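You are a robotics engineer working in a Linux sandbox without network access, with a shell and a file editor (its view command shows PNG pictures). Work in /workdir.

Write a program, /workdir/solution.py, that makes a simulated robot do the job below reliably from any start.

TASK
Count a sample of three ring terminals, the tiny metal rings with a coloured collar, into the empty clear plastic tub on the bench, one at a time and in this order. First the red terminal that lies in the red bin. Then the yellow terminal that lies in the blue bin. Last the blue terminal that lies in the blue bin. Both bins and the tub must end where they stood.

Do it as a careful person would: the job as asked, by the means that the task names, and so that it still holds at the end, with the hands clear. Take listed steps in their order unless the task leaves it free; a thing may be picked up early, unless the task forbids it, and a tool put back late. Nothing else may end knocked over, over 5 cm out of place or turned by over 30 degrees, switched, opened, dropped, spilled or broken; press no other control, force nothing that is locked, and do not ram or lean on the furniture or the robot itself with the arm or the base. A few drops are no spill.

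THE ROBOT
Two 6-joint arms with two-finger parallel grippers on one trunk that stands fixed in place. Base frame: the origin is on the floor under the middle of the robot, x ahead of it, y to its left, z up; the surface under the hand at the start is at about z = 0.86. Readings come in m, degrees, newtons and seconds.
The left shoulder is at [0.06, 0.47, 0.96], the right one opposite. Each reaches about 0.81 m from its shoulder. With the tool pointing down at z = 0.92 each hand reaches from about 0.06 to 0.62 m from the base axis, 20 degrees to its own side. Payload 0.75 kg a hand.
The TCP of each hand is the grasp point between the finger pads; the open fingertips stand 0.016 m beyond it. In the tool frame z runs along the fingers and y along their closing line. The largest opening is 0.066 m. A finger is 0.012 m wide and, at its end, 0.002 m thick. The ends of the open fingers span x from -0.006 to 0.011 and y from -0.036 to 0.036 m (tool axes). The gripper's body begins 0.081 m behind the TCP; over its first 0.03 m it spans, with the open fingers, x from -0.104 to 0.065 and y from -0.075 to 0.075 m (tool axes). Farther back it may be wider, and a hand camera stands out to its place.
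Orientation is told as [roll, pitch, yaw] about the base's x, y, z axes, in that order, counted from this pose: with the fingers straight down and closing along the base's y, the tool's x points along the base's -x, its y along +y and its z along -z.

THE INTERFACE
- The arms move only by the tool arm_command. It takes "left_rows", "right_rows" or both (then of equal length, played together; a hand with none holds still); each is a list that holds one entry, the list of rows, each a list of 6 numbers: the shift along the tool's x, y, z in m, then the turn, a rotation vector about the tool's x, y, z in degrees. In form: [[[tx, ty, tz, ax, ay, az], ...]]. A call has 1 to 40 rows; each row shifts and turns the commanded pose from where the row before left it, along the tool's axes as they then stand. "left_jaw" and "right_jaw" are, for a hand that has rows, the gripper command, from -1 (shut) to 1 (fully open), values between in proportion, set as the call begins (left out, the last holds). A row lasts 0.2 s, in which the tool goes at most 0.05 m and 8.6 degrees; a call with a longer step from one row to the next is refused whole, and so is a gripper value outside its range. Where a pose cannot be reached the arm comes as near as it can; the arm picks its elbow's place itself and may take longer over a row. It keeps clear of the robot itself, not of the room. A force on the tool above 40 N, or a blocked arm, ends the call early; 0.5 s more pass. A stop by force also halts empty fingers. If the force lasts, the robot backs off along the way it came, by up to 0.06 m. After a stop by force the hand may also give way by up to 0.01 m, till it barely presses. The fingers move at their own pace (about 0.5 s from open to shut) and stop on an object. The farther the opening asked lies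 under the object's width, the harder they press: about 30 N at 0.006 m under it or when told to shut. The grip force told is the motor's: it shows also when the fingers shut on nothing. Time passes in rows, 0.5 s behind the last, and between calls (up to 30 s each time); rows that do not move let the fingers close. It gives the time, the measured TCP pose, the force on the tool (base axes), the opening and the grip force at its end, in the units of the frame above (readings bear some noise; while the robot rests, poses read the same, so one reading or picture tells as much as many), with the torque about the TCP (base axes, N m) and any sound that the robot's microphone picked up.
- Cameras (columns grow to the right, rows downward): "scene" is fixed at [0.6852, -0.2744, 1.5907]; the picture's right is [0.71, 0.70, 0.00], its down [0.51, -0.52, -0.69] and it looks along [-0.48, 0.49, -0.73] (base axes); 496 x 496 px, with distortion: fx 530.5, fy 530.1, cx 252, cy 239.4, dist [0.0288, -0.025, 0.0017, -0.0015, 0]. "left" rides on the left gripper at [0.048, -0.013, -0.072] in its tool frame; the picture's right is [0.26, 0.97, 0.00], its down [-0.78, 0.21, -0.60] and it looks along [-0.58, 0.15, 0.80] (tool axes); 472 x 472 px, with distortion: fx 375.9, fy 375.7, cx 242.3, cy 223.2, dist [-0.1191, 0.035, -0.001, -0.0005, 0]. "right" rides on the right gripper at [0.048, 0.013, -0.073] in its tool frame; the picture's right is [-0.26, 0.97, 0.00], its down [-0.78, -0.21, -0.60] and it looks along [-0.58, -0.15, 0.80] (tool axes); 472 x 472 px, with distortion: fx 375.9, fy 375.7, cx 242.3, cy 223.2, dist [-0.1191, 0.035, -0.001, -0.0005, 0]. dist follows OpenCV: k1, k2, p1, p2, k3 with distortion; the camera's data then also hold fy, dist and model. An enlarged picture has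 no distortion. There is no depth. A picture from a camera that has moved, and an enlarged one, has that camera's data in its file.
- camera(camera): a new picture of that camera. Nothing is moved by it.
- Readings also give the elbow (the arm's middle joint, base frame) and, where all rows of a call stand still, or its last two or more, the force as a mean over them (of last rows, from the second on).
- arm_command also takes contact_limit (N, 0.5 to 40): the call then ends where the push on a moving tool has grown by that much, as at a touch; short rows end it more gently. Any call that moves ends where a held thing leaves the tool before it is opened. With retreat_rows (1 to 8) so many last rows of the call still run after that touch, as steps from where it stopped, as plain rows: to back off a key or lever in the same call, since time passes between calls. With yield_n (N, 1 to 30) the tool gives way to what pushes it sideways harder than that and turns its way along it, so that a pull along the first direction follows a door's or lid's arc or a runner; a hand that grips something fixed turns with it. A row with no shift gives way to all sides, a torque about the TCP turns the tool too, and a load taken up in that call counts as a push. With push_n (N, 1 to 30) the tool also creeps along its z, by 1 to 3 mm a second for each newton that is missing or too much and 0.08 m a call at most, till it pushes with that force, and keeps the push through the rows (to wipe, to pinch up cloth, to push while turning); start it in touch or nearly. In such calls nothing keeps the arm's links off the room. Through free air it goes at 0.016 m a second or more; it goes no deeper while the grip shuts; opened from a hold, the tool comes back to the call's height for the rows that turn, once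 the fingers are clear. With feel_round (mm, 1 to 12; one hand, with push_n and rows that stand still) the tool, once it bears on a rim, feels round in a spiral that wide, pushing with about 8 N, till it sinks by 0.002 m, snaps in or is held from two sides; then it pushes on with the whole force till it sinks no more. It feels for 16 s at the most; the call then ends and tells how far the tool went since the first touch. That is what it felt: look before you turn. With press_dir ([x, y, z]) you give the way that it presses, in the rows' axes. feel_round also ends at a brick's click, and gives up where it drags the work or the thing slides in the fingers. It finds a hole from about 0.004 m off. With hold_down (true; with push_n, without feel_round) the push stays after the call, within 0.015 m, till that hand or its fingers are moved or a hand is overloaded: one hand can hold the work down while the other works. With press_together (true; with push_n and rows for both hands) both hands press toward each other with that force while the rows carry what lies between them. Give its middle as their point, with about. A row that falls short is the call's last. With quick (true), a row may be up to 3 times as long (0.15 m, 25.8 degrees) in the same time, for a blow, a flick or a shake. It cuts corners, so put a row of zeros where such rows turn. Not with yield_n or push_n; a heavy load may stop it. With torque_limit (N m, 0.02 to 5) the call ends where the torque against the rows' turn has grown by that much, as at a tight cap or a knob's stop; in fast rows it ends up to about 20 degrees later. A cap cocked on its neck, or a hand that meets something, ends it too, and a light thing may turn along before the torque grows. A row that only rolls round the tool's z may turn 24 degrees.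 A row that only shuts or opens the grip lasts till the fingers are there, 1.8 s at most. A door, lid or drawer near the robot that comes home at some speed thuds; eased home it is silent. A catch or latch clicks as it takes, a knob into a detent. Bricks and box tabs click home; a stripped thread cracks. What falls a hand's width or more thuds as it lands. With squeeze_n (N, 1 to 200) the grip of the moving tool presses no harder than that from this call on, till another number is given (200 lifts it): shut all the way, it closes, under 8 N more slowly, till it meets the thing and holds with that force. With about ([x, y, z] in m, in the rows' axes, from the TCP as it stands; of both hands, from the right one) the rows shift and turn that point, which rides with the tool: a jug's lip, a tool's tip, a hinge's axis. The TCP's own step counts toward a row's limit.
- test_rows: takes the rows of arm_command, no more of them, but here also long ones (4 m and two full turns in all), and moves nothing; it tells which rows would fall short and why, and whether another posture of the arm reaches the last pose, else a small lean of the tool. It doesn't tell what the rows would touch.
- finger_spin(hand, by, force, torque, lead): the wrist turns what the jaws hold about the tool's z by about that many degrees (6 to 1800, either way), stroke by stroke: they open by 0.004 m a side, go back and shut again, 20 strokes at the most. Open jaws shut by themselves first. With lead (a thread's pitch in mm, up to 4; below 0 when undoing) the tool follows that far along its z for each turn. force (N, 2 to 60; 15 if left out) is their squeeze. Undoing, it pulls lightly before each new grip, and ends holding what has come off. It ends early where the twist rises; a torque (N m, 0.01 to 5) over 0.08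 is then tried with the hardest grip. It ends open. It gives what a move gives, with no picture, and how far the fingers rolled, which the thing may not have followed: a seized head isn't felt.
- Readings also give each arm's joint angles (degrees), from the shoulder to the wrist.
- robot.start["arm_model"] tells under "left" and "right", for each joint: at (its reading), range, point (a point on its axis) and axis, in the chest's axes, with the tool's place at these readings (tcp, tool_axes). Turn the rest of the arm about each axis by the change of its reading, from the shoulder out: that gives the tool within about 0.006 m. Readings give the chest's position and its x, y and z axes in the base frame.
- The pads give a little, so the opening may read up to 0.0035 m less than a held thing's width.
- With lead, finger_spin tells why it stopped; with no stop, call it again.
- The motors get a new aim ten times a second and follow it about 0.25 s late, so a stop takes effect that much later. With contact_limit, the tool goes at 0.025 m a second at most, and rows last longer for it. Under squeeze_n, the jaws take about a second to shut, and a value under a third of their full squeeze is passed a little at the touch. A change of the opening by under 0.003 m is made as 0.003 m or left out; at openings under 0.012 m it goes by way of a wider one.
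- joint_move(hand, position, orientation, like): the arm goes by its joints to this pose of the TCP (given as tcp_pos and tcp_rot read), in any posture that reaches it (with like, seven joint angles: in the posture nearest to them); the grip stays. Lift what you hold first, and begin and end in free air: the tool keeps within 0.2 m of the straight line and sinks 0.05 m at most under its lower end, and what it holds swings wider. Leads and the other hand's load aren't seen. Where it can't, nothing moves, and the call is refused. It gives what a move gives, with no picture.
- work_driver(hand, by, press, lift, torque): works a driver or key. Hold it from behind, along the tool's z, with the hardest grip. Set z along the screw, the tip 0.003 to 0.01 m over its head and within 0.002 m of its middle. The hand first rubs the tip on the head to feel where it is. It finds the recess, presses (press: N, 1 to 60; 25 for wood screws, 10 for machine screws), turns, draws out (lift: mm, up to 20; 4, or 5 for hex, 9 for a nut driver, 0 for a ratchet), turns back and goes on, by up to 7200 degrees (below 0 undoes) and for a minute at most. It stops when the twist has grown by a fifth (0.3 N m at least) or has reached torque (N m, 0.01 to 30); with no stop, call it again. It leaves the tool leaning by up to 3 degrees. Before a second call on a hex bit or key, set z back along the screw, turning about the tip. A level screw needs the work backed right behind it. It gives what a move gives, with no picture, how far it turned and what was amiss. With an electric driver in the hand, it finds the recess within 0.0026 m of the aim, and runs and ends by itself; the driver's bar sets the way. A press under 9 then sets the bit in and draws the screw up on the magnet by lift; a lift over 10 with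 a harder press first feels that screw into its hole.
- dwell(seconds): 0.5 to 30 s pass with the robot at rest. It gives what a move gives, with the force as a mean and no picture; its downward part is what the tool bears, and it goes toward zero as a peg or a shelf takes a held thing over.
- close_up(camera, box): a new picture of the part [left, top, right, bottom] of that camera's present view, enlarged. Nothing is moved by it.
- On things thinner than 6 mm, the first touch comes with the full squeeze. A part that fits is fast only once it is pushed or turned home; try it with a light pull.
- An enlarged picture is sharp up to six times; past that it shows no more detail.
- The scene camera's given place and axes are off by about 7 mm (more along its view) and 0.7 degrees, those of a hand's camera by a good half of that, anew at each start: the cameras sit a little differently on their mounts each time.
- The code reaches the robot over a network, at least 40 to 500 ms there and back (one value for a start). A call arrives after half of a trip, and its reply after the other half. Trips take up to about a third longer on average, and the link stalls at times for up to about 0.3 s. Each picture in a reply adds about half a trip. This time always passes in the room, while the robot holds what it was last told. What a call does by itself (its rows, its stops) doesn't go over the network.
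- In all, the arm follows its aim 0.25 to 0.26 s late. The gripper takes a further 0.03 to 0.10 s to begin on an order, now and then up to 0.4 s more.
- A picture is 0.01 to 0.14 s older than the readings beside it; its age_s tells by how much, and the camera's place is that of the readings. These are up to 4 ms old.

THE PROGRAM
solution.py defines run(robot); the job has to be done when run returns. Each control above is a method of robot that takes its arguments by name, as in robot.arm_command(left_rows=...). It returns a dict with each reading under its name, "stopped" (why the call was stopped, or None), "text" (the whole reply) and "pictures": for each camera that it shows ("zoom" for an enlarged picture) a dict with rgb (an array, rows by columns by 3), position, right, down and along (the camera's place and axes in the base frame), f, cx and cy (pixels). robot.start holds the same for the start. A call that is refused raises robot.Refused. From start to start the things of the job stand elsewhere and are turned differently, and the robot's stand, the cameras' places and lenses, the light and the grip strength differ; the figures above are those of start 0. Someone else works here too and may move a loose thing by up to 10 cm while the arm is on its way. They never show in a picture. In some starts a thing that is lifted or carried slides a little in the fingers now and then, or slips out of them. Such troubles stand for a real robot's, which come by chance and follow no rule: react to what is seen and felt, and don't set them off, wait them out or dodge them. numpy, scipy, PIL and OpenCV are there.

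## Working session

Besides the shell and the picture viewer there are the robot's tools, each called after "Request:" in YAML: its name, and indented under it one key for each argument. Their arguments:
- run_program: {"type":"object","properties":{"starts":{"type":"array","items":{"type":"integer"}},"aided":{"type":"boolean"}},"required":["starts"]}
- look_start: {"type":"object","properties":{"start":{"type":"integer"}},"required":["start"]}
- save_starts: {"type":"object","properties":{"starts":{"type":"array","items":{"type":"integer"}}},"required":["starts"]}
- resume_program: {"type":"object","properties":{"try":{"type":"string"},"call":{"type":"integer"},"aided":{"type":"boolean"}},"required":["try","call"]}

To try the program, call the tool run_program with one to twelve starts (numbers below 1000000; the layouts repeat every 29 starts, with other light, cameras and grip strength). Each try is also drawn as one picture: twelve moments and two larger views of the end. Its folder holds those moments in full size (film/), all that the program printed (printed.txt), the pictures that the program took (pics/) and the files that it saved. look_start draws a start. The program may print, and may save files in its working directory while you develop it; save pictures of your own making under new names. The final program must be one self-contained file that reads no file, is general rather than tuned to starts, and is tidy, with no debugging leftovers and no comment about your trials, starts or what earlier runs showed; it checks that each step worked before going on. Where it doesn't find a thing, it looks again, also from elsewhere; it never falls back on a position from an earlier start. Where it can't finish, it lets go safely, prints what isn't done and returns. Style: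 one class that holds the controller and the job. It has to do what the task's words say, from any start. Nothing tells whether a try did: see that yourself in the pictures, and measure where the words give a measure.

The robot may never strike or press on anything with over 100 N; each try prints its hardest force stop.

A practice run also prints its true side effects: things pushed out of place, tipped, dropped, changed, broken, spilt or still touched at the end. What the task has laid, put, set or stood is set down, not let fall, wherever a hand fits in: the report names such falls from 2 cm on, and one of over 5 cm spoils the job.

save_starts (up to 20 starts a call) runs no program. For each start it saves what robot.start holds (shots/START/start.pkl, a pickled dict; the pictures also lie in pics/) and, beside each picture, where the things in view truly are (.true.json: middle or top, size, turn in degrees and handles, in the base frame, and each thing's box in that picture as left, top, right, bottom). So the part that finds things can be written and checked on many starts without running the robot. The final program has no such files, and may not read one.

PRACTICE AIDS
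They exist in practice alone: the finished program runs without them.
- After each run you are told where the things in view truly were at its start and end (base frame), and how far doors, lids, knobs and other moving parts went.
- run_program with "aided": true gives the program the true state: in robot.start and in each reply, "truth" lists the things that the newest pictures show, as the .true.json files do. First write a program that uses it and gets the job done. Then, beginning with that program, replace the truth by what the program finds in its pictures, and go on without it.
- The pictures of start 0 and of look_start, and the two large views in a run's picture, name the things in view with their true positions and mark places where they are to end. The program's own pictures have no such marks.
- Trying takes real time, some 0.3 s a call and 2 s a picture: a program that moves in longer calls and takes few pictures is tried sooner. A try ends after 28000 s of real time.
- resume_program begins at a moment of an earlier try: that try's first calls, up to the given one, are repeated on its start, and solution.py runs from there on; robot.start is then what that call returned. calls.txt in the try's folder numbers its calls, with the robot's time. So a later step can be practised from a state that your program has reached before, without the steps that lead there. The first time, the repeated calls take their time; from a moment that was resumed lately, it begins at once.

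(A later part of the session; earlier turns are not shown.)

```bash
cd /workdir/dev; ls; cat build.sh; cat control.py
```

```text
a1.py
a2.py
a3.py
a4.py
a5.py
a6.py
base.py
build.sh
cal_bin.py
cal_f2.py
cal_finger.py
cal_term.py
cal_tub.py
control.py
core.py
ds.pkl
ds.py
dv.py
p1.py
p2.py
p3.py
p4.py
p5.py
p6.py
p7.py
sol.py
t2.py
t3.py
t4.py
t_bin.py
t_m.py
t_plan.py
t_plan2.py
t_term.py
t_tub.py
tt.pkl
tv.py
util.py
vision.py
viz.py
#!/bin/bash
cd /workdir/dev
if [ "$1" = final ]; then cat vision.py control.py | grep -v '#DBG' | cat -s > /tmp/x.py; cat vision.py control.py | grep -v '#DBG' > ../solution.py
else cat vision.py control.py $1 > ../solution.py; fi
cp ../solution.py sol.py; python -c "import sol"


# ---------------------------------------------------------------------------------- room for the hand
# A pose is [x, y, z, yaw, lean about x, lean about y] of the middle between the fingertips.

SHAPES = {"red bin": BINS["red"], "blue bin": BINS["blue"], "tub": TUB}
BIN_WALLS = SimpleNamespace(floor=np.array([85, 67]) * MM, rim=np.array([86, 71]) * MM, outer=np.array([97, 77]) * MM,
                            offset=-2.5 * MM, corner=3 * MM, height=90 * MM, front=52 * MM)
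TUB_WALLS = SimpleNamespace(floor=np.array([67, 31.5]) * MM, rim=np.array([75.5, 39.5]) * MM,
                            outer=np.array([81, 45]) * MM, offset=0, corner=19 * MM, height=61 * MM, front=61 * MM)
WALLS = {"red bin": BIN_WALLS, "blue bin": BIN_WALLS, "tub": TUB_WALLS}
COLLAR = 3.25 * MM                          # height of a lying collar's axis
WRIST, REACH = 0.216, 0.592                 # the wrist lies so far behind the tips, and at most so far from the shoulder
LEANS = np.array([[0, 0]] + [size * DEG * heading(way * DEG)[:2]
                             for size in range(3, 40, 3) for way in range(0, 360, 15)])


def tool_axes(pose):
    return turn([*pose[4:], 0]) @ turn(pose[3] * UP) @ TOOL_DOWN


def backed_off(pose, distance):
    return np.r_[pose[:3] - distance * tool_axes(pose)[:, 2], pose[3:]]


def finger_points(opening, side):
    """The corners of one finger's sections, tool frame."""
    return np.array([[[x, side * (opening / 2 + y), z] for x in (x0, x1) for y in (y0, y1)]
                     for z, x0, x1, y0, y1 in FINGER])


def hand_points(hand, opening):
    """Points along the hand's lower edges and its camera's line of sight, from the tips in tool axes."""
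    points = []
    for side in (1, -1):
        sections = finger_points(opening, side)[:, 1::2]
        points += [np.linspace(a, b, 3, endpoint=False).reshape(-1, 3) for a, b in zip(sections, sections[1:])]
    camera = -13 * hand.side
    for x0, x1, y0, y1, z in np.array([[-19, 19, -76, 76, -75], [43, 65, camera - 12, camera + 12, -70],
                                       [-106, -35, -26, 26, -99]]) * MM:
        points += [np.linspace([x, y0, z], [x, y1, z], int((y1 - y0) / 0.02) + 2) for x in (x0, x1)]
        points.append(np.array([[x, y, z - back] for x in (x0, x1) for y in (y0, y1) for back in (0.015, 0.03, 0.05)]))
    points.append(np.linspace(TIP, np.array([48, camera, -72]) * MM, 8))
    return np.concatenate(points) - TIP


def overhang(name, thing, points, inside):
    """How far points lie outside a container's inner face, or, where inside is false, its outer face."""
    walls, local = WALLS[name], to_local(thing, points)
    level = np.clip(local[..., 2:] / walls.height, 0, 1)
    half = walls.floor + level * (walls.rim - walls.floor) if inside else walls.outer
    beyond = np.abs(local[..., :2] - [walls.offset, 0]) - half + walls.corner
    return np.linalg.norm(np.maximum(beyond, 0), axis=-1) + np.minimum(beyond.max(-1), 0) - walls.corner


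def clearance(name, thing, points, inside):
    """The least gap between a container's walls and each set of points that works inside or outside it.

    Heights are surer than sideways places, so a gap over the rim counts for more.
    """
    walls, local = WALLS[name], to_local(thing, points)
    low = (local[..., 0] < -0.07) & (np.abs(local[..., 1]) < 0.055)
    above = local[..., 2] - np.where(low, walls.front, walls.height)
    return np.maximum(2.5 * above, overhang(name, thing, points, inside) * (-1 if inside else 1)).min(-1)


def stretch(hand, tips, axes):
    return np.linalg.norm(tips - WRIST * axes[:, 2] @ hand.twist - hand.shoulder, axis=-1)


def roll(hand, pose):
    """The turn of the wrist's last joint that a pose asks for."""
    return wrap(pose[3] - np.arctan2(*(pose[:2] - hand.shoulder[:2])[::-1]))


def aim(hand, target, sight=np.zeros(3)):
    """The pose in which target's point lies at sight from the tips, leaning outward as far as reach demands."""
    outward = np.cross(unit((target[:3] - hand.shoulder) * [1, 1, 0]), UP)[:2]
    for extra in np.arange(0, 45) * DEG:
        pose = np.r_[target[:4], target[4:] + extra * outward]
        pose[:3] -= tool_axes(pose) @ sight
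        if stretch(hand, pose[:3], tool_axes(pose)) < REACH:
            break
    return pose


# ---------------------------------------------------------------------------------- the job

JOB = (("red", "red bin"), ("yellow", "blue bin"), ("blue", "blue bin"))
CARRY_Z = BENCH_Z + 0.125
SQUEEZE = 7                                 # newtons
WIDE, NARROW = 18 * MM, 13 * MM              # openings of the fingers round a collar
OPEN_SIGHT = np.array([-0.07, 0, 0.19])     # where the camera sees best with open fingers, from the tips
SHUT_SIGHT = np.array([-0.025, 0, 0.135])   # and with shut ones
BENCH_SPOTS = [np.array([x, y, BENCH_Z]) for x in (0.3, 0.46) for y in np.arange(-0.4, 0.5, 0.16)]


class TerminalCounter:
    """Moves the arms, looks through the cameras and counts the terminals into the tub."""

    def __init__(self, robot):
        self.robot, self.state = robot, robot.start
        self.hands = [SimpleNamespace(
            name=name, side=side, shoulder=np.array(robot.start["chest position"]) + [0.06, 0.47 * side, 0],
            twist=np.eye(3), mount=SimpleNamespace(shift=np.zeros(3), skew=np.eye(3), quality=0), parked=False)
            for name, side in (("left", 1), ("right", -1))]
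        self.things = {}                    # the bins and the tub, as last seen
        self.counted = {}                   # the terminals in the tub, by colour, in the tub's frame
        self.dump = []  #DBG

    def log(self, *words, end="\n"):  #DBG
        print("%.0f" % self.state["t"], *(np.round(w, 1) if isinstance(w, (float, np.ndarray, np.floating)) else w for w in words), end=end)  #DBG

    # ------------------------------------------------------------------------------ moving

    def read_axes(self, hand):
        return Rotation.from_euler("xyz", self.state[hand.name + "_tcp_rot"], degrees=True).as_matrix() @ TOOL_DOWN

    def pose(self, hand):
        """The hand's pose as read, with its axes put right by the twist that its camera has shown."""
        read = self.read_axes(hand)
        axes = hand.twist @ read
        sine = np.cross(-UP, axes[:, 2])
        lean = unit(sine) * np.arctan2(np.linalg.norm(sine), -axes[2, 2])
        level = turn(-lean) @ axes @ TOOL_DOWN
        return np.r_[self.state[hand.name + "_tcp_pos"] + read @ TIP, np.arctan2(level[1, 0], level[0, 0]), lean[:2]]

    def opening(self, hand):
        return self.state[hand.name + "_gripper_width"]

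    def holding(self, hand):
        return 3 * MM < self.opening(hand) < 13 * MM and self.state[hand.name + "_finger_force"] > 3

    def send(self, hand, rows, opening=None):
        orders = {hand.name + "_rows": [np.asarray(rows, float).tolist()]}
        if opening is not None:
            orders[hand.name + "_jaw"] = 2 * opening / FULL_OPENING - 1
        self.state, hand.parked = self.robot.arm_command(squeeze_n=SQUEEZE, **orders), False
        if self.state["stopped"] or "reach" in self.state["text"]: self.log("STOP", self.state["stopped"], "" if self.state["stopped"] else self.state["text"][:150].replace("\n", " "))  #DBG
        return not self.state["stopped"]

    def grip(self, hand, opening):
        self.send(hand, np.zeros((3, 6)), opening)

    def nudge(self, hand, shift):
        self.send(hand, [[*shift @ self.read_axes(hand), 0, 0, 0]])

    def move(self, hand, goal):
        """Moves by the difference between goal and the pose as read; false if the move was cut short."""
        start = self.pose(hand)
        way = goal - start
        way[3] = wrap(way[3])
        way[3] += 2 * np.pi * round((roll(hand, goal) - roll(hand, start) - way[3]) / (2 * np.pi))
        count = int(max(np.linalg.norm(way[:3]) / 0.025, np.linalg.norm(way[3:]) / (6 * DEG))) + 1
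        poses = start + np.linspace(0, 1, count + 1)[:, None] * way
        axes = [hand.twist.T @ tool_axes(pose) for pose in poses]
        centres = [pose[:3] - frame @ TIP for pose, frame in zip(poses, axes)]
        rows = [np.r_[(centres[k + 1] - centres[k]) @ axes[k],
                      Rotation.from_matrix(axes[k].T @ axes[k + 1]).as_rotvec(degrees=True)] for k in range(count)]
        return all(self.send(hand, rows[k:k + 40]) for k in range(0, count, 40))

    def reach(self, hand, goal, tolerance, sinking=False):
        """Moves again and again, as friction holds the arm back, till it is within tolerance of goal.

        A sinking hand never turns back up, since the arm would then lose its next steps down in the friction.
        """
        goal = aim(hand, goal)
        for _ in range(4):
            pose = self.pose(hand)
            goal[2] = min(goal[2], pose[2]) if sinking else goal[2]
            if np.linalg.norm((goal - pose)[:3]) < tolerance and np.linalg.norm(wrap(goal - pose)[3:]) < 3 * DEG:
                break
            if not self.move(hand, goal):
                return False
        return True

    def rise(self, hand):
        """Draws the hand back along its fingers to carrying height."""
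        pose = self.pose(hand)
        height = CARRY_Z - pose[2]
        return height < 0.012 or self.reach(hand, backed_off(pose, height / -tool_axes(pose)[2, 2]), 0.012)

    def travel(self, hand, goal):
        """Goes over the rims of the bins to a pose at carrying height or above."""
        return self.rise(hand) and self.reach(hand, np.r_[goal[:2], max(goal[2], CARRY_Z), goal[3:]], 0.012)

    def park(self, hand):
        if not hand.parked:
            self.travel(hand, np.r_[hand.shoulder[:2] + [0.19, 0.04 * hand.side], BENCH_Z + 0.21, 0, 0, 0])
            hand.parked = True

    def lower(self, hand, goal):
        """Creeps down to goal; true if the tips have come to bear on something before it."""
        held_back, friction = 0, max(self.state[hand.name + "_force"][2], 5)
        for _ in range(30):
            miss = goal - self.pose(hand)[:3]
            if miss[2] > -0.5 * MM:
                break
            step = np.clip(miss * [0.5, 0.5, 1] if held_back < MM else miss * UP, -2 * MM, 2 * MM)
            self.nudge(hand, step)
            held_back = max(held_back + miss[2] - step[2] + self.pose(hand)[2] - goal[2], 0)
            print("(%.1f %.1f %.0f)" % ((self.pose(hand)[2] - goal[2]) / MM, held_back / MM, self.state[hand.name + "_force"][2]), end="")  #DBG
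            if held_back > 0.022 or (held_back > 2 * MM and self.state[hand.name + "_force"][2] > friction + 4):
                return True
        return False

    # ------------------------------------------------------------------------------ looking

    def hand_view(self, hand, picture):
        """A view from a hand's camera, with its mount and the hand's twist put right and the fingers masked."""
        view, read, centre = make_view(picture), self.read_axes(hand), np.array(self.state[hand.name + "_tcp_pos"])
        if hand.mount.quality < 0.5 and self.opening(hand) > 0.9 * FULL_OPENING and "dist" in picture:
            own = SimpleNamespace(**{**vars(view), "origin": (view.origin - centre) @ read, "axes": read.T @ view.axes})
            hand.mount = max(hand.mount, fit_mount(own, self.opening(hand)), key=lambda mount: mount.quality)
            self.log("mount", hand.name, hand.mount.shift / MM, hand.mount.quality * 100)  #DBG
        view.origin, view.axes = view.origin + read @ hand.mount.shift, read @ hand.mount.skew @ read.T @ view.axes
        for side in (1, -1):
            blank(view, centre + finger_points(self.opening(hand), side).reshape(-1, 3) @ read.T)
        view.pivot = centre + read @ TIP
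        tilt_view(view, hand.twist)
        self.dump.append((self.state["t"], hand.name, dict(vars(view), rgb=picture["rgb"], free=view.free.astype(np.uint8)), self.pose(hand), {k: dict(vars(v)) for k, v in self.things.items()}))  #DBG
        return view

    def look(self, hand):
        picture = self.robot.camera(camera=hand.name)["pictures"][hand.name]
        return self.hand_view(hand, picture)

    def locate(self, hand, view, name, span, tilt_spread):
        """Finds a container anew in a hand's view, and with it how the hand is truly turned."""
        known = self.things[name]
        fits = detect(view, SHAPES[name], np.r_[known.place[:2], BENCH_Z], span, 6, 4 * MM, tilt_spread)
        if not fits or fits[0].score < 8:
            self.log("not located", name, [round(f.score) for f in fits])  #DBG
            return False
        found = fits[0]
        drift = wrap(found.yaw - known.yaw, np.pi)
        turned = drift if abs(drift) > 12 * DEG else 0
        swing = turn((turned - drift) * UP)
        hand.twist = swing @ turn(found.tilt) @ hand.twist
        tilt_view(view, swing @ turn(found.tilt))
        self.things[name] = SimpleNamespace(place=view.pivot + swing @ (found.place - view.pivot),
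                                            yaw=known.yaw + turned, seer=hand)
        self.log("locate", name, hand.name[0], self.things[name].place / MM, "moved", (self.things[name].place - known.place) / MM, "drift", drift / DEG, "twist", Rotation.from_matrix(hand.twist).as_rotvec(degrees=True), "q", round(found.quality * 100), found.seen)  #DBG
        if np.linalg.norm(found.tilt) > 3 * DEG and tilt_spread > 2 * DEG:
            self.locate(hand, view, name, 0.03, 2 * DEG)
        return True

    def overview(self, names):
        """Finds containers from the scene camera, or failing that with the hands' cameras."""
        for hand in self.hands:
            self.park(hand)
        view, missing = make_view(self.robot.camera(camera="scene")["pictures"]["scene"]), []
        for name in names:
            fits = detect(view, SHAPES[name], [0.36, 0.05, BENCH_Z], [0.24, 0.48], 6, 0.012, 0.7 * DEG)
            if fits:
                place = at_height(view, as_seen(view, fits[0], np.zeros(3)), BENCH_Z)
                self.things[name] = SimpleNamespace(place=place, yaw=fits[0].yaw, seer=None)
                self.log("scene", name, place / MM, fits[0].yaw / DEG, round(fits[0].quality * 100))  #DBG
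            else:
                missing.append(name)
        for spot in BENCH_SPOTS:
            if not missing:
                return
            _, view = self.look_at(spot)
            for name in list(missing):
                fits = detect(view, SHAPES[name], spot, 0.12, 6, 4 * MM, 3 * DEG)
                if fits and fits[0].score > 12:
                    self.things[name] = SimpleNamespace(place=fits[0].place, yaw=fits[0].yaw, seer=None)
                    missing.remove(name)
        if missing:
            raise RuntimeError("found no " + " and no ".join(missing))

    def look_at(self, spot, hand=None, yaw=0):
        """Looks down on a spot of the bench with the open hand that is nearest to it."""
        hand = hand or min(self.hands, key=lambda each: np.linalg.norm(each.shoulder - spot))
        for other in self.hands:
            if other is not hand:
                self.park(other)
        self.travel(hand, aim(hand, np.r_[spot[:2], BENCH_Z, yaw, 0, 0], OPEN_SIGHT))
        if self.opening(hand) < 0.9 * FULL_OPENING:
            self.grip(hand, FULL_OPENING)
        return hand, self.look(hand)

    def scan(self, hand, view, spot):
        """The terminals about a spot, after a fresh look at the containers there."""
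        distances = {name: np.linalg.norm((thing.place - spot)[:2]) for name, thing in self.things.items()}
        nearest = min(distances, key=distances.get)
        if distances[nearest] < 0.07:
            self.locate(hand, view, nearest, 0.11, 3 * DEG)
        found = find_terminals(view, np.r_[spot[:2], BENCH_Z + FLOOR], 0.11, 12)
        for terminal in found.values():
            name = self.container_of(terminal.place)
            terminal.place = at_height(view, terminal.place, self.things[name].place[2] + FLOOR if name else BENCH_Z)
        self.log("scan", *("%s %s %.0f q%.0f" % (c, np.round(t.place / MM), t.yaw / DEG, t.quality * 100) for c, t in found.items()))  #DBG
        return found

    def find(self, colour, near):
        """Looks for a terminal at near, then at ever farther places; gives it with the hand that saw it."""
        spots = [thing.place + [shift, 0, 0] for thing in self.things.values() for shift in (0, 0.05)] + BENCH_SPOTS
        for spot in [near] + sorted(spots, key=lambda each: np.linalg.norm(each - near)):
            hand, view = self.look_at(spot)
            terminal = self.scan(hand, view, spot).get(colour)
            if terminal:
                return hand, terminal
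        raise RuntimeError(f"found no {colour} terminal")

    def container_of(self, place):
        return next((name for name, thing in self.things.items() if overhang(name, thing, place, False) < -4 * MM), None)

    # ------------------------------------------------------------------------------ planning

    def plan(self, hand, spots, yaws, points, cost):
        """The best pose that puts the hand's lowest point on the floor at one of the spots, with its clearance."""
        best, within = (-np.inf, None, -np.inf), self.container_of(spots.mean(0))
        for lean, yaw in itertools.product(LEANS, yaws):
            pose = np.r_[spots.mean(0), yaw, lean]
            axes = tool_axes(pose)
            turned = points @ axes.T
            tips = spots + COLLAR * UP - (COLLAR + turned[:, 2].min()) * axes[:, 2] / axes[2, 2]
            score = -cost(yaw, axes) - 0.12 * np.linalg.norm(lean) / DEG - 0.5 * abs(roll(hand, pose))
            hopeful = (stretch(hand, tips, axes) < REACH) & (score + 10 > best[0])
            if abs(roll(hand, pose)) > 155 * DEG or not hopeful.any():
                continue
            tips = tips[hopeful]
            gaps = np.min([clearance(name, thing, tips[:, None] + turned, name == within)
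                           - 8 * MM * (thing.seer is not hand and name != within)
                           for name, thing in self.things.items()], 0)
            score = score[hopeful] + np.minimum(gaps / MM, 10) + 2 * np.minimum(gaps / MM - 3, 0)
            k = score.argmax()
            if score[k] > best[0]:
                best = score[k], np.r_[tips[k], yaw, lean], gaps[k]
        return best[1:]

    def plan_grasp(self, hand, terminal, opening):
        """How to grip a collar: square to it and near the neck, with both tips as low as the walls allow."""
        shifts = np.array([2.5, 5, 0, -3]) * MM
        yaws = terminal.yaw + np.add.outer([0, 180], [0, -10, 10, -20, 20]).ravel() * DEG
        return self.plan(
            hand, terminal.place + shifts[:, None] * heading(terminal.yaw), yaws, hand_points(hand, opening),
            lambda yaw, axes: (0.5 * np.abs(shifts - shifts[0]) / MM + 0.15 * abs(wrap(yaw - terminal.yaw, np.pi)) / DEG
                               + 100 * axes[2, 1] ** 2 + 10 * abs(axes[2, 1])))

    def plan_release(self, hand, load):
        """Where to set the load down: across the tub, clear of its walls and of what lies in it already."""
        tub = self.things["tub"]
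        spots = np.array([[x, y, z] for x in range(-42, 43, 14) for y in range(-21, 22, 3) for z in (0, 7)]) * MM
        crowding = sum(np.maximum(26 - np.abs(spots[:, 0] - other[0]) / MM, 0) for other in self.counted.values())
        world = to_world(tub, spots + FLOOR * UP)
        distance = np.linalg.norm(world - hand.shoulder, axis=1)
        return self.plan(hand, world, tub.yaw + np.array([90, -90]) * DEG,
                         np.r_[hand_points(hand, NARROW), load],
                         lambda yaw, axes: 0.6 * crowding + 40 * (distance - distance.min()) + spots[:, 2] / MM)

    # ------------------------------------------------------------------------------ steps

    def pick(self, hand, terminal):
        """Goes down on a terminal by sight and grips its collar; gives its corners in the hand, or None."""
        for opening in (WIDE, NARROW):
            pose, gap = self.plan_grasp(hand, terminal, opening)
            level = pose is not None and abs(tool_axes(pose)[2, 1]) < np.sin(7 * DEG)
            if level and gap > 4 * MM:
                break
        self.log("grasp", to_local(self.things[self.container_of(terminal.place) or "tub"], pose[:3]) / MM, wrap(pose[3] - terminal.yaw) / DEG, pose[3:] / DEG, "gap", gap / MM, "open", opening / MM)  #DBG
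        if gap < -4 * MM:
            raise RuntimeError(f"no room for the fingers at the {terminal.colour} terminal")
        if not self.travel(hand, backed_off(pose, 0.125)):
            return None
        self.grip(hand, opening)
        for distance in np.array([110, 60, 28, 14]) * MM:
            if not self.reach(hand, backed_off(pose, distance), 1.5 * MM + 0.08 * distance, sinking=True):
                return None
            view = self.look(hand)
            seen = find_terminals(view, terminal.place, 6 * MM + 0.15 * distance, 4).get(terminal.colour)
            if not seen or abs(wrap(seen.yaw - terminal.yaw)) > 20 * DEG:
                self.log("lost sight at", distance / MM)  #DBG
                return None
            if distance > 0.05:
                seen.place = at_height(view, seen.place, terminal.place[2])
            self.log("  h", (self.pose(hand)[2] - pose[2]) / MM, "shift", (seen.place - terminal.place) / MM, wrap(seen.yaw - terminal.yaw) / DEG, "q", round(seen.quality * 100), seen.seen)  #DBG
            pose, terminal = pose + np.r_[seen.place - terminal.place, wrap(seen.yaw - terminal.yaw), 0, 0], seen
        self.move(hand, backed_off(pose, 5 * MM))
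        if self.lower(hand, pose[:3] - 6 * MM * UP) and level:
            self.nudge(hand, 8 * MM * UP)
        self.log("  at", (self.pose(hand) - pose)[:3] / MM, wrap(self.pose(hand) - pose)[3:] / DEG, end="")  #DBG
        self.grip(hand, 0)
        self.log("  grip", self.opening(hand) / MM)  #DBG
        if not self.holding(hand):
            self.grip(hand, opening)
            return None
        here = self.pose(hand)
        corners = to_world(terminal, np.array([[-8, -3, 0], [-8, 3, 0], [23, -5, 0], [23, 5, 0]]) * MM)
        return (corners - pose[:3]) @ tool_axes(here)

    def put(self, hand, load):
        """Carries what the hand holds into the tub and sets it down; false if it is lost on the way."""
        for _ in range(4):
            if not self.holding(hand):
                return False
            pose, _ = self.plan_release(hand, load)
            self.travel(hand, aim(hand, np.r_[self.things["tub"].place, pose[3], 0, 0], SHUT_SIGHT))
            if not self.holding(hand):
                return False
            if not self.locate(hand, self.look(hand), "tub", 0.11, 3 * DEG):
                self.overview(["tub"])
                continue
            pose, gap = self.plan_release(hand, load)
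            self.log("release", to_local(self.things["tub"], pose[:3]) / MM, pose[3:] / DEG, "gap", gap / MM)  #DBG
            if gap < -4 * MM:
                raise RuntimeError("no room for the hand in the tub")
            before = self.things["tub"].place
            if not (self.travel(hand, backed_off(pose, 0.125))
                    and self.reach(hand, backed_off(pose, 0.085), 6 * MM, sinking=True)
                    and self.locate(hand, self.look(hand), "tub", 0.012, 1.5 * DEG)):
                continue
            pose[:3] += self.things["tub"].place - before
            if all(self.reach(hand, backed_off(pose, distance), 3 * MM, sinking=True) for distance in (0.045, 0.012)):
                if self.lower(hand, pose[:3] + 2 * MM * UP):
                    self.nudge(hand, 8 * MM * UP)
                self.log("  at", (self.pose(hand) - pose)[:3] / MM, wrap(self.pose(hand) - pose)[3:] / DEG)  #DBG
                self.grip(hand, NARROW)
                return True
        raise RuntimeError("could not find the way into the tub")

    def count(self, colour, home):
        """Brings one terminal from its bin into the tub, till it is seen lying there."""
        near, hand, terminal = self.things[home].place, None, None
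        for _ in range(10):
            if not terminal:
                hand, terminal = self.find(colour, near)
            within = self.container_of(terminal.place)
            if within == "tub":
                self.counted[colour] = to_local(self.things["tub"], terminal.place)
                return
            near = self.things[within].place if within else terminal.place
            load, terminal = self.pick(hand, terminal), None
            if load is None:
                continue
            if self.put(hand, load):
                near = self.things["tub"].place
                _, view = self.look_at(near, hand, self.pose(hand)[3])
                terminal = self.scan(hand, view, near).get(colour)
            else:
                near = np.r_[self.pose(hand)[:2], BENCH_Z]
        raise RuntimeError(f"the {colour} terminal did not stay in the fingers")

    def run(self):
        try:
            self.overview(SHAPES)
            for colour, home in JOB:
                self.count(colour, home)
        except (RuntimeError, self.robot.Refused) as trouble:
            left = ", ".join(colour for colour, _ in JOB if colour not in self.counted)
            print(f"Not done: {trouble}. Terminals not in the tub: {left}.")
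        else:
            print("The red, the yellow and the blue terminal are in the tub.")
        for hand in self.hands:
            self.park(hand)
        import pickle; pickle.dump(self.dump, open("dump.pkl", "wb"))  #DBG


def run(robot):
    TerminalCounter(robot).run()
```

```bash
cd /workdir/dev; cat vision.py; cat dv.py
```

```text
"""Counts a red, a yellow and a blue ring terminal from their bins into the clear tub.

Bins, tub and terminals are found by matching their outlines to the pictures. The same fits
tell how each hand truly stands, so the last centimetres of every approach are steered by sight.
Lengths are in metres and angles in radians, unless a name or a comment says otherwise.
"""
import itertools
from types import SimpleNamespace

import cv2
import numpy as np
from scipy.optimize import least_squares
from scipy.spatial.transform import Rotation

MM, DEG = 1e-3, np.pi / 180
UP = np.array([0.0, 0.0, 1.0])
BENCH_Z = 0.86
FLOOR = 4 * MM                              # floor of a bin or the tub, over the bench
TOOL_DOWN = np.diag([-1.0, 1.0, -1.0])
TIP = np.array([3.5, 0, 16]) * MM           # middle between the fingertips, tool frame
FULL_OPENING = 66 * MM

# Sections of one finger in the tool frame: z, x from, x to, y from, y to (beyond half the opening).
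FINGER = np.array([[16, -1.3, 8.4, 0, 2.2], [-8, -10, 13.5, 2.4, 12.5], [-25, -17, 21, 4, 21],
                   [-40, -23, 27, 5.5, 26], [-52, -25, 30, 7, 27], [-74, -19, 20, 7, 27]]) * MM


# ---------------------------------------------------------------------------------- geometry

def turn(vector):
    return cv2.Rodrigues(np.asarray(vector, float))[0]


def wrap(angle, period=2 * np.pi):
    return (angle + period / 2) % period - period / 2


def heading(angle):
    return np.array([np.cos(angle), np.sin(angle), 0.0])


def unit(vector):
    return vector / (np.linalg.norm(vector, axis=-1, keepdims=True) + 1e-12)


def chain(points):
    """The segments that join a run of points."""
    points = np.asarray(points, float)
    return np.stack([points[:-1], points[1:]], 1)


def line(start, end, pieces):
    return chain(np.linspace(start, end, pieces + 1))


def arc(centre, first, second, start, end, pieces):
    angle = np.linspace(start, end, pieces + 1)[:, None] * DEG
    return chain(centre + np.cos(angle) * first + np.sin(angle) * second)


def to_world(thing, points):
    return np.asarray(points) @ turn(thing.yaw * UP).T + thing.place


def to_local(thing, points):
    return (np.asarray(points) - thing.place) @ turn(thing.yaw * UP)


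# ---------------------------------------------------------------------------------- pictures

def make_view(picture):
    left, _, right = np.linalg.svd(np.array([picture["right"], picture["down"], picture["along"]], float).T)
    origin = np.array(picture["position"], float)
    return SimpleNamespace(
        rgb=cv2.GaussianBlur(picture["rgb"].astype(np.float32), (0, 0), 0.7),
        origin=origin, axes=left @ right, pivot=origin, dist=picture.get("dist", [0] * 5),
        focal=np.array([picture["f"], picture.get("fy", picture["f"])]),
        centre=np.array([picture["cx"], picture["cy"]]),
        free=np.ones(picture["rgb"].shape[:2], np.float32))


def project(view, points):
    seen = (points - view.origin) @ view.axes
    depth = np.maximum(seen[..., 2], 1e-3)
    x, y = seen[..., 0] / depth, seen[..., 1] / depth
    k1, k2, p1, p2, k3 = view.dist
    r2 = np.minimum(x * x + y * y, 1.2)
    gain = 1 + r2 * (k1 + r2 * (k2 + r2 * k3))
    u = x * gain + 2 * p1 * x * y + p2 * (r2 + 2 * x * x)
    v = y * gain + 2 * p2 * x * y + p1 * (r2 + 2 * y * y)
    return np.clip(np.stack([u, v], -1) * view.focal + view.centre, -1e4, 1e4)


def pixels_per_metre(view, points):
    return view.focal[0] / np.maximum((points - view.origin) @ view.axes[:, 2], 0.02)


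def at_height(view, point, z):
    """Where the line of sight through a point meets the level z."""
    ray = point - view.origin
    return view.origin + ray * (z - view.origin[2]) / min(ray[2], -1e-3)


def sample(image, pixels):
    flat = pixels.reshape(len(pixels), -1, 2).astype(np.float32)
    values = cv2.remap(image, flat, None, cv2.INTER_LINEAR, borderMode=cv2.BORDER_CONSTANT)
    return values.reshape(pixels.shape[:-1] + image.shape[2:])


def as_seen(view, thing, points):
    """Points of a fitted thing, placed where the view that it was fitted to shows them."""
    return (to_world(thing, points) - view.pivot) @ turn(thing.tilt) + view.pivot


def tilt_view(view, rotation):
    view.origin, view.axes = view.pivot + rotation @ (view.origin - view.pivot), rotation @ view.axes


def blank(view, points):
    """Marks the part of a view that lies behind these points as hidden."""
    hull = cv2.convexHull(project(view, points).astype(np.int32))
    cv2.fillConvexPoly(view.free, hull, 0)
    cv2.polylines(view.free, [hull], True, 0, 4)


def tint(rgb, colour):
    """How strongly a pixel is of a colour: near 0 for grey, towards 1 for the pure colour."""
    red, green, blue = np.moveaxis(rgb, -1, 0)
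    high, low = {"red": (red, np.maximum(green, 2 * green - blue)),
                 "yellow": (np.minimum(red, green), blue), "blue": (blue, red)}[colour]
    return (high - low) / (high + low + 30)


def step(before, _, after):
    return after - before


def edge(before, _, after):
    return np.sqrt(np.square(after - before).sum(-1))


def ridge(before, middle, after):
    return middle - np.maximum(before, after)


def belief(contrast, shape):
    contrast = np.maximum(contrast, 0)
    return np.square(contrast / (contrast + shape.faint))


# ---------------------------------------------------------------------------------- shapes
# An outline is a list of segments in the thing's own frame, as seen from an eye in that frame.

def bin_outline(eye):
    """The silhouette of a bin whose low wall lies towards -x."""
    signs = ((-1, -1), (1, -1), (1, 1), (-1, 1))
    corners = np.array([[sx * x, sy * y, z] for x, y, z in ((92.4, 73.9, 90), (89.9, 70.2, 0)) for sx, sy in signs]
                       + [[-94, -60, 50.5], [-94, 60, 50.5]]) * MM
    rays = corners[:8] - eye
    shadow = rays[:, :2] / np.maximum(-rays[:, 2:], 5 * MM)
    hull = cv2.convexHull(shadow.astype(np.float32), returnPoints=False)[:, 0]
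    sides = [{(3, 0): (9, 8)}.get(side, side) for side in zip(hull, np.roll(hull, -1))]
    return np.concatenate([chain(np.linspace(corners[a], corners[b], 19)[1:-1])[::1 if abs(a - b) != 4 else 3]
                           for a, b in sides])


def tub_outline(_):
    """The bright lines along the rim and round the floor."""
    parts = []
    for long, short, radius, z in np.array([[78, 42.1, 21.5, 60], [67.5, 32, 17, 7.5]]) * MM:
        for k, (sx, sy) in enumerate(((1, 1), (-1, 1), (-1, -1), (1, -1))):
            centre = np.array([sx * (long - radius), sy * (short - radius), z])
            parts.append(arc(centre, radius * heading(0), radius * heading(90 * DEG), 90 * k, 90 * k + 90, 4))
            start = parts[-1][-1, 1]
            parts.append(line(start, start * ([-1, 1, 1], [1, -1, 1])[k % 2], (10, 4)[k % 2]))
    return np.concatenate(parts)


def terminal_outline(eye):
    """Collar, neck and ring; the origin lies under the collar's middle and the ring towards +x."""
    radius, height, half, ring, outer, inner, neck, plate = np.array([3.1, 3.25, 8, 19.05, 5.95, 3.25, 2.5, 0.8]) * MM
    along, across, middle = heading(0), heading(90 * DEG), height * UP
    away = unit((middle - eye) * [0, 1, 1])
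    side = np.cross(along, away)
    parts = []
    for sign in (1, -1):
        flank, end = middle + sign * radius * side, middle + sign * half * along
        parts.append(line(flank - 0.85 * half * along, flank + 0.85 * half * along, 7))
        parts.append(arc(end, radius * side, radius * away * np.sign(sign * (eye - end)[0]), 35, 145, 3))
        parts.append(line([half + 2 * MM, sign * neck, plate], [ring - outer, sign * neck, plate], 2))
    hole = ring * along + plate * UP
    parts.append(arc(hole, outer * along, outer * across, -145, 145, 14))
    parts.append(arc(hole, inner * along, inner * across, 0, 360, 10))
    return np.concatenate(parts)


def fingertip_outline(opening):
    """The silhouette of both fingers' ends as the hand's own camera sees it, tool frame."""
    finger = np.concatenate([line([13.3, 12.4, -8], [8.8, 3, 14], 8), line([7, 0, 16], [0.2, 0, 16], 3),
                             line([-1.9, 0.2, 14], [-9.85, 2.4, -8], 8)]) * MM + [0, opening / 2, 0]
    return np.concatenate([finger[:, ::-1], finger * [1, -1, 1]])


def bin_shape(colour):
    return SimpleNamespace(
        outline=bin_outline, image=lambda rgb: tint(rgb, colour), contrast=step, faint=0.06, probe=2 * MM,
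        cell=3 * MM, slack=2, radius=0.125, yaws=np.arange(-90, 90, 5) * DEG, chance=0.15, apart=0.012,
        reaches=np.array([16, 10, 6, 4]) * MM, accept=0.35, least=24)


BINS = {colour: bin_shape(colour) for colour in ("red", "blue")}
TUB = SimpleNamespace(
    outline=tub_outline, image=lambda rgb: np.log(rgb.mean(-1) + 20), contrast=ridge, faint=0.02, probe=3 * MM,
    cell=1.5 * MM, slack=2, radius=0.09, yaws=np.arange(0, 180, 5) * DEG, chance=0.2, apart=0.008,
    reaches=np.array([8, 5, 3, 2]) * MM, accept=0.22, least=24)
TERMINAL = SimpleNamespace(
    outline=terminal_outline, image=lambda rgb: np.log(rgb + 25), contrast=edge, faint=0.12, probe=0.4 * MM,
    cell=0.5 * MM, slack=1, radius=0.027, yaws=np.arange(0, 360, 7.5) * DEG, chance=0.2, apart=0.008,
    reaches=np.array([1.8, 1.2, 0.8, 0.6]) * MM, accept=0.3, least=24)
FINGERTIPS = SimpleNamespace(image=lambda rgb: np.log(rgb.max(-1) + 30), contrast=step, faint=0.2, probe=0)


# ---------------------------------------------------------------------------------- matching

def normals(ends):
    return unit((ends[..., 1, :] - ends[..., 0, :])[..., ::-1] * [1, -1])


def match(view, image, shape, ends, scale, reach):
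    """For each projected segment, the best line of contrast within reach on either side of it."""
    middle, normal = ends.mean(1), normals(ends)
    steps = np.linspace(-1, 1, 2 * int(np.clip(2 * reach * scale.max(), 4, 20)) + 1)
    offsets = (np.maximum(reach * scale, 1.2)[:, None] * steps)
    spots = (middle[:, None, None] + offsets[..., None, None] * normal[:, None, None]
             + np.array([[-0.33], [0], [0.33]]) * (ends[:, 1] - ends[:, 0])[:, None, None])
    probe = (np.maximum(shape.probe * scale, 1.3)[:, None] * normal)[:, None, None]
    free = np.minimum(sample(view.free, spots - probe), sample(view.free, spots + probe)).min(2) > 0.9
    contrast = shape.contrast(*(sample(image, spots + k * probe).mean(2) for k in (-1, 0, 1)))
    before, here, after = contrast[:, :-2], contrast[:, 1:-1], contrast[:, 2:]
    weights = belief(here, shape) * ((here >= before) & (here >= after) & free[:, :-2] & free[:, 2:])
    best = np.arange(len(ends)), (weights * np.exp(-2 * steps[1:-1] ** 2)).argmax(1)
    vertex = 0.5 * (after - before)[best] / np.maximum((2 * here - before - after)[best], 1e-6)
    shift = offsets[:, 1:-1][best] + np.clip(vertex, -0.5, 0.5) * (offsets[:, 1] - offsets[:, 0])
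    return SimpleNamespace(points=middle + shift[:, None] * normal, normal=normal, weight=weights[best],
                           visible=free[:, len(steps) // 2], width=offsets[:, -1])


def align(view, image, shape, draw, scale, start, prior, spread, reaches):
    """Adjusts the parameters of draw, which gives projected segments, till they lie on the picture's lines."""
    values = np.array(start, float)
    for reach in reaches:
        found = match(view, image, shape, draw(values), scale, reach)
        gain = np.sqrt(found.weight) * 4 / found.width

        def misfit(trial):
            gaps = ((draw(trial).mean(1) - found.points) * found.normal).sum(1) * gain
            return np.r_[np.sign(gaps) * np.sqrt(np.log1p(gaps ** 2)), (trial - prior) / spread]

        values = least_squares(misfit, values, method="lm", x_scale=spread, xtol=1e-4, ftol=1e-4, max_nfev=60).x
    return values, match(view, image, shape, draw(values), scale, reaches[-1])


def fit(view, image, shape, place, yaw, z_spread, tilt_spread):
    """Refines a thing's pose, together with the tilt by which the view's own pose is off."""
    def posed(values):
        world = outline @ turn(values[3] * UP).T + values[:3]
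        return (world - view.pivot) @ turn([*values[4:], 0]) + view.pivot

    start = np.r_[place, yaw, 0, 0]
    outline = shape.outline((view.origin - place) @ turn(yaw * UP))
    spread = np.array([0.03, 0.03, z_spread, 0.3, tilt_spread, tilt_spread])
    values, found = align(view, image, shape, lambda trial: project(view, posed(trial)),
                          pixels_per_metre(view, posed(start).mean(1)), start, start, spread, shape.reaches)
    seen = int(found.visible.sum())
    surprise = np.square((values - start) / spread)[[2, 4, 5]].sum()
    total = (found.weight * found.visible).sum()
    return SimpleNamespace(place=values[:3], yaw=wrap(values[3]), tilt=np.r_[values[4:], 0], seen=seen,
                           quality=total / max(seen, 1), score=total - shape.chance * seen - 0.5 * surprise)


def search(view, image, shape, centre, span, count):
    """The most likely places and yaws of a thing standing at centre's height, within span of it."""
    margin, half = int(shape.radius / shape.cell) + 1, np.ceil(np.ones(2) * span / shape.cell / 2).astype(int) * 2
    xs, ys = (centre[k] + shape.cell * np.arange(-half[k] - margin, half[k] + margin + 1) for k in (0, 1))
    grid = np.stack([*np.meshgrid(xs, ys), np.full((len(ys), len(xs)), centre[2])], -1).astype(np.float32)
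    cell_pixels = shape.cell * pixels_per_metre(view, centre)
    smooth = cv2.GaussianBlur(image, (0, 0), max(0.4 * cell_pixels, 0.1))
    probe = max(shape.probe / shape.cell, 1.3 / cell_pixels, 1)
    disc = cv2.getStructuringElement(cv2.MORPH_ELLIPSE, (2 * shape.slack + 1,) * 2)
    levels, maps = {}, {}

    def shifted(plane, by):
        return cv2.warpAffine(plane, np.c_[np.eye(2), -by], plane.shape[1::-1])

    def evidence(level, sector):
        if level not in levels:
            pixels = project(view, grid + level * 3 * MM * UP)
            free = cv2.erode(sample(view.free, pixels), np.ones((2 * int(probe) + 3,) * 2))
            levels[level] = sample(smooth, pixels), (free > 0.9).astype(np.float32)
        if (level, sector) not in maps:
            plane, free = levels[level]
            along = heading(sector * 22.5 * DEG)[:2]
            across = along[::-1] * [-1, 1]
            plane = (plane + shifted(plane, probe * along) + shifted(plane, -probe * along)) / 3
            sides, ends = ((shifted(plane, -probe * way), plane, shifted(plane, probe * way)) for way in (across, along))
            contrast = shape.contrast(*sides) - np.maximum(shape.contrast(*ends), 0)
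            maps[level, sector] = (cv2.dilate(belief(contrast, shape) * free, disc) - shape.chance) * free
        return maps[level, sector]

    scores = np.zeros((len(shape.yaws), half[1] + 1, half[0] + 1), np.float32)
    for total, yaw in zip(scores, shape.yaws):
        for start, end in shape.outline((view.origin - centre) @ turn(yaw * UP)) @ turn(yaw * UP).T:
            if abs(end[2] - start[2]) > np.hypot(*(end - start)[:2]):
                continue
            sector = round(np.arctan2(*(end - start)[1::-1]) / (22.5 * DEG)) % (16 if shape.contrast is step else 8)
            column, row = np.round((start + end)[:2] / 2 / shape.cell).astype(int) + margin
            total += evidence(round((start[2] + end[2]) / (6 * MM)), sector)[
                row:row + 2 * half[1] + 1:2, column:column + 2 * half[0] + 1:2]
    best, peaks = scores.max(0), []
    while len(peaks) < count and best.max() > 0:
        row, column = np.unravel_index(best.argmax(), best.shape)
        peaks.append((grid[margin + 2 * row, margin + 2 * column].astype(float), shape.yaws[scores[:, row, column].argmax()]))
        cv2.circle(best, (int(column), int(row)), round(shape.apart / shape.cell / 2), 0, -1)
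    return peaks


def detect(view, shape, centre, span, count, z_spread, tilt_spread):
    """Accepted fits of a shape within span of centre, the best first."""
    image = shape.image(view.rgb)
    fits = [fit(view, image, shape, place, yaw, z_spread, tilt_spread)
            for place, yaw in search(view, image, shape, np.asarray(centre, float), span, count)]
    return sorted((f for f in fits if f.quality > shape.accept and f.seen >= shape.least), key=lambda f: -f.score)


def collar_colour(view, terminal):
    """The colour of a fitted terminal, or None if the picture shows no coloured collar with a metal ring there."""
    def colours(points):
        pixels = project(view, as_seen(view, terminal, np.array(points) * MM))
        return sample(view.rgb, pixels)[:, sample(view.free, pixels).min(0) > 0.9]

    def prominence(band):
        one, middle, other = np.log(band + 25)
        return np.median(((middle - one) * (middle - other)).sum(-1)) if len(middle) > 3 else 0

    collar = [[[x, y, 3.5] for x in range(-6, 7)] for y in (-5.5, 0, 5.5)]
    ring = [[[19, 0, 0.8] + r * heading(a * DEG) for a in range(-135, 136, 15)] for r in (1, 4.6, 8.5)]
    plastic, metal = colours(collar[1:2])[0], colours(ring[1:2])[0]
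    if min(len(plastic), len(metal)) < 4:
        return None
    colour = max(("red", "yellow", "blue"), key=lambda name: tint(np.median(plastic, 0), name))
    strength, sheen = (tint(np.median(part, 0), colour) for part in (plastic, metal))
    distinct = prominence(colours(collar)) > 0.2 or (prominence(colours(ring)) > 0.1 and terminal.quality > 0.47)
    return colour if distinct and strength > max(0.22, sheen + 0.08) else None


def find_terminals(view, centre, span, count):
    """The terminals that a hand's view shows within span of centre, by colour."""
    found, taken = {}, np.empty((0, 2))
    for terminal in detect(view, TERMINAL, centre, span, count, 5 * MM, 2 * DEG):
        ends = project(view, as_seen(view, terminal, np.array([[0, 0, 3], [19, 0, 1]]) * MM))
        if np.any(np.linalg.norm(taken[:, None] - ends, axis=-1) < 5 * MM * pixels_per_metre(view, terminal.place)):
            continue
        terminal.colour = collar_colour(view, terminal)
        if terminal.colour:
            terminal.place = as_seen(view, terminal, np.zeros(3))
            found.setdefault(terminal.colour, terminal)
            taken = np.r_[taken, ends]
    return found


def fit_mount(view, opening):
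    """From a view in the tool frame: the camera's shift and turn that put the fingertips where they are seen."""
    image, outline = FINGERTIPS.image(view.rgb), fingertip_outline(opening)
    shifts = np.stack(np.meshgrid(*[np.arange(-15, 16, 1.5) * MM] * 3), -1).reshape(-1, 3)
    ends = project(view, outline[None, ::2] - shifts[:, None, None])
    middles, probes = ends.mean(2), 6 * normals(ends)
    darker = np.clip(sample(image, middles + probes) - sample(image, middles - probes), -0.5, 0.5).mean(1)
    values, found = align(
        view, image, FINGERTIPS,
        lambda trial: project(view, (outline - view.origin - trial[:3]) @ turn(trial[3:]) + view.origin),
        pixels_per_metre(view, outline.mean(1)), np.r_[shifts[darker.argmax()], 0, 0, 0], np.zeros(6),
        np.repeat([5 * MM, 0.5 * DEG], 3), np.array([2.5, 1.2, 0.7]) * MM)
    return SimpleNamespace(shift=values[:3], skew=turn(values[3:]), quality=found.weight.mean())
import sys,pickle
from sol import *
np.set_printoptions(precision=1,suppress=True,linewidth=200)
def loaddump(run):
    out=[]
    for t,h,v,pose,things in pickle.load(open(f'/workdir/runs/{run}/dump.pkl','rb')):
        v=SimpleNamespace(**v); v.raw=v.rgb; v.rgb=cv2.GaussianBlur(v.rgb.astype(np.float32),(0,0),0.7); v.free=v.free.astype(np.float32)
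        out.append(SimpleNamespace(t=t,h=h,v=v,pose=pose,things={k:SimpleNamespace(**x) for k,x in things.items()}))
    return out
def draw(v,shape,place,yaw,tilt=(0,0,0),col=(0,255,0),img=None,sc=1):
    if img is None: img=cv2.resize(v.raw,None,fx=sc,fy=sc,interpolation=cv2.INTER_CUBIC)
    o=shape.outline((v.origin-place)@turn(yaw*UP))@turn(yaw*UP).T+place
    for a,b in project(v,(o-v.pivot)@turn(tilt)+v.pivot):
        f=lambda p:tuple(int(round(x*16)) for x in (p+.5)*sc-.5)
        cv2.line(img,f(a),f(a+(b-a)*.6),col,1,cv2.LINE_AA,4)
    return img
def save(ims,cols=4,n='/workdir/m.png'):
    h=max(i.shape[0] for i in ims); w=max(i.shape[1] for i in ims)
    ims=[cv2.copyMakeBorder(i,0,h-i.shape[0],0,w-i.shape[1],0) for i in ims]
    while len(ims)%cols: ims.append(ims[0]*0)
    cv2.imwrite(n,np.vstack([np.hstack(ims[i:i+cols]) for i in range(0,len(ims),cols)])[...,::-1])
if __name__=='__main__':
    ims=[]
    for a in sys.argv[1:]:
        run,ts=a.split(':'); L=loaddump(run)
        for t in ts.split(','):
            d=min(L,key=lambda d:abs(d.t-float(t))); img=d.v.raw.copy()
            if 'tub' in d.things and np.linalg.norm((d.things['tub'].place-d.pose[:3])[:2])<0.15: draw(d.v,TUB,d.things['tub'].place,d.things['tub'].yaw,img=img)
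            cv2.putText(img,'%s %.0f'%(run,d.t),(5,465),0,0.5,(255,255,0)); ims.append(img)
    save(ims)
```

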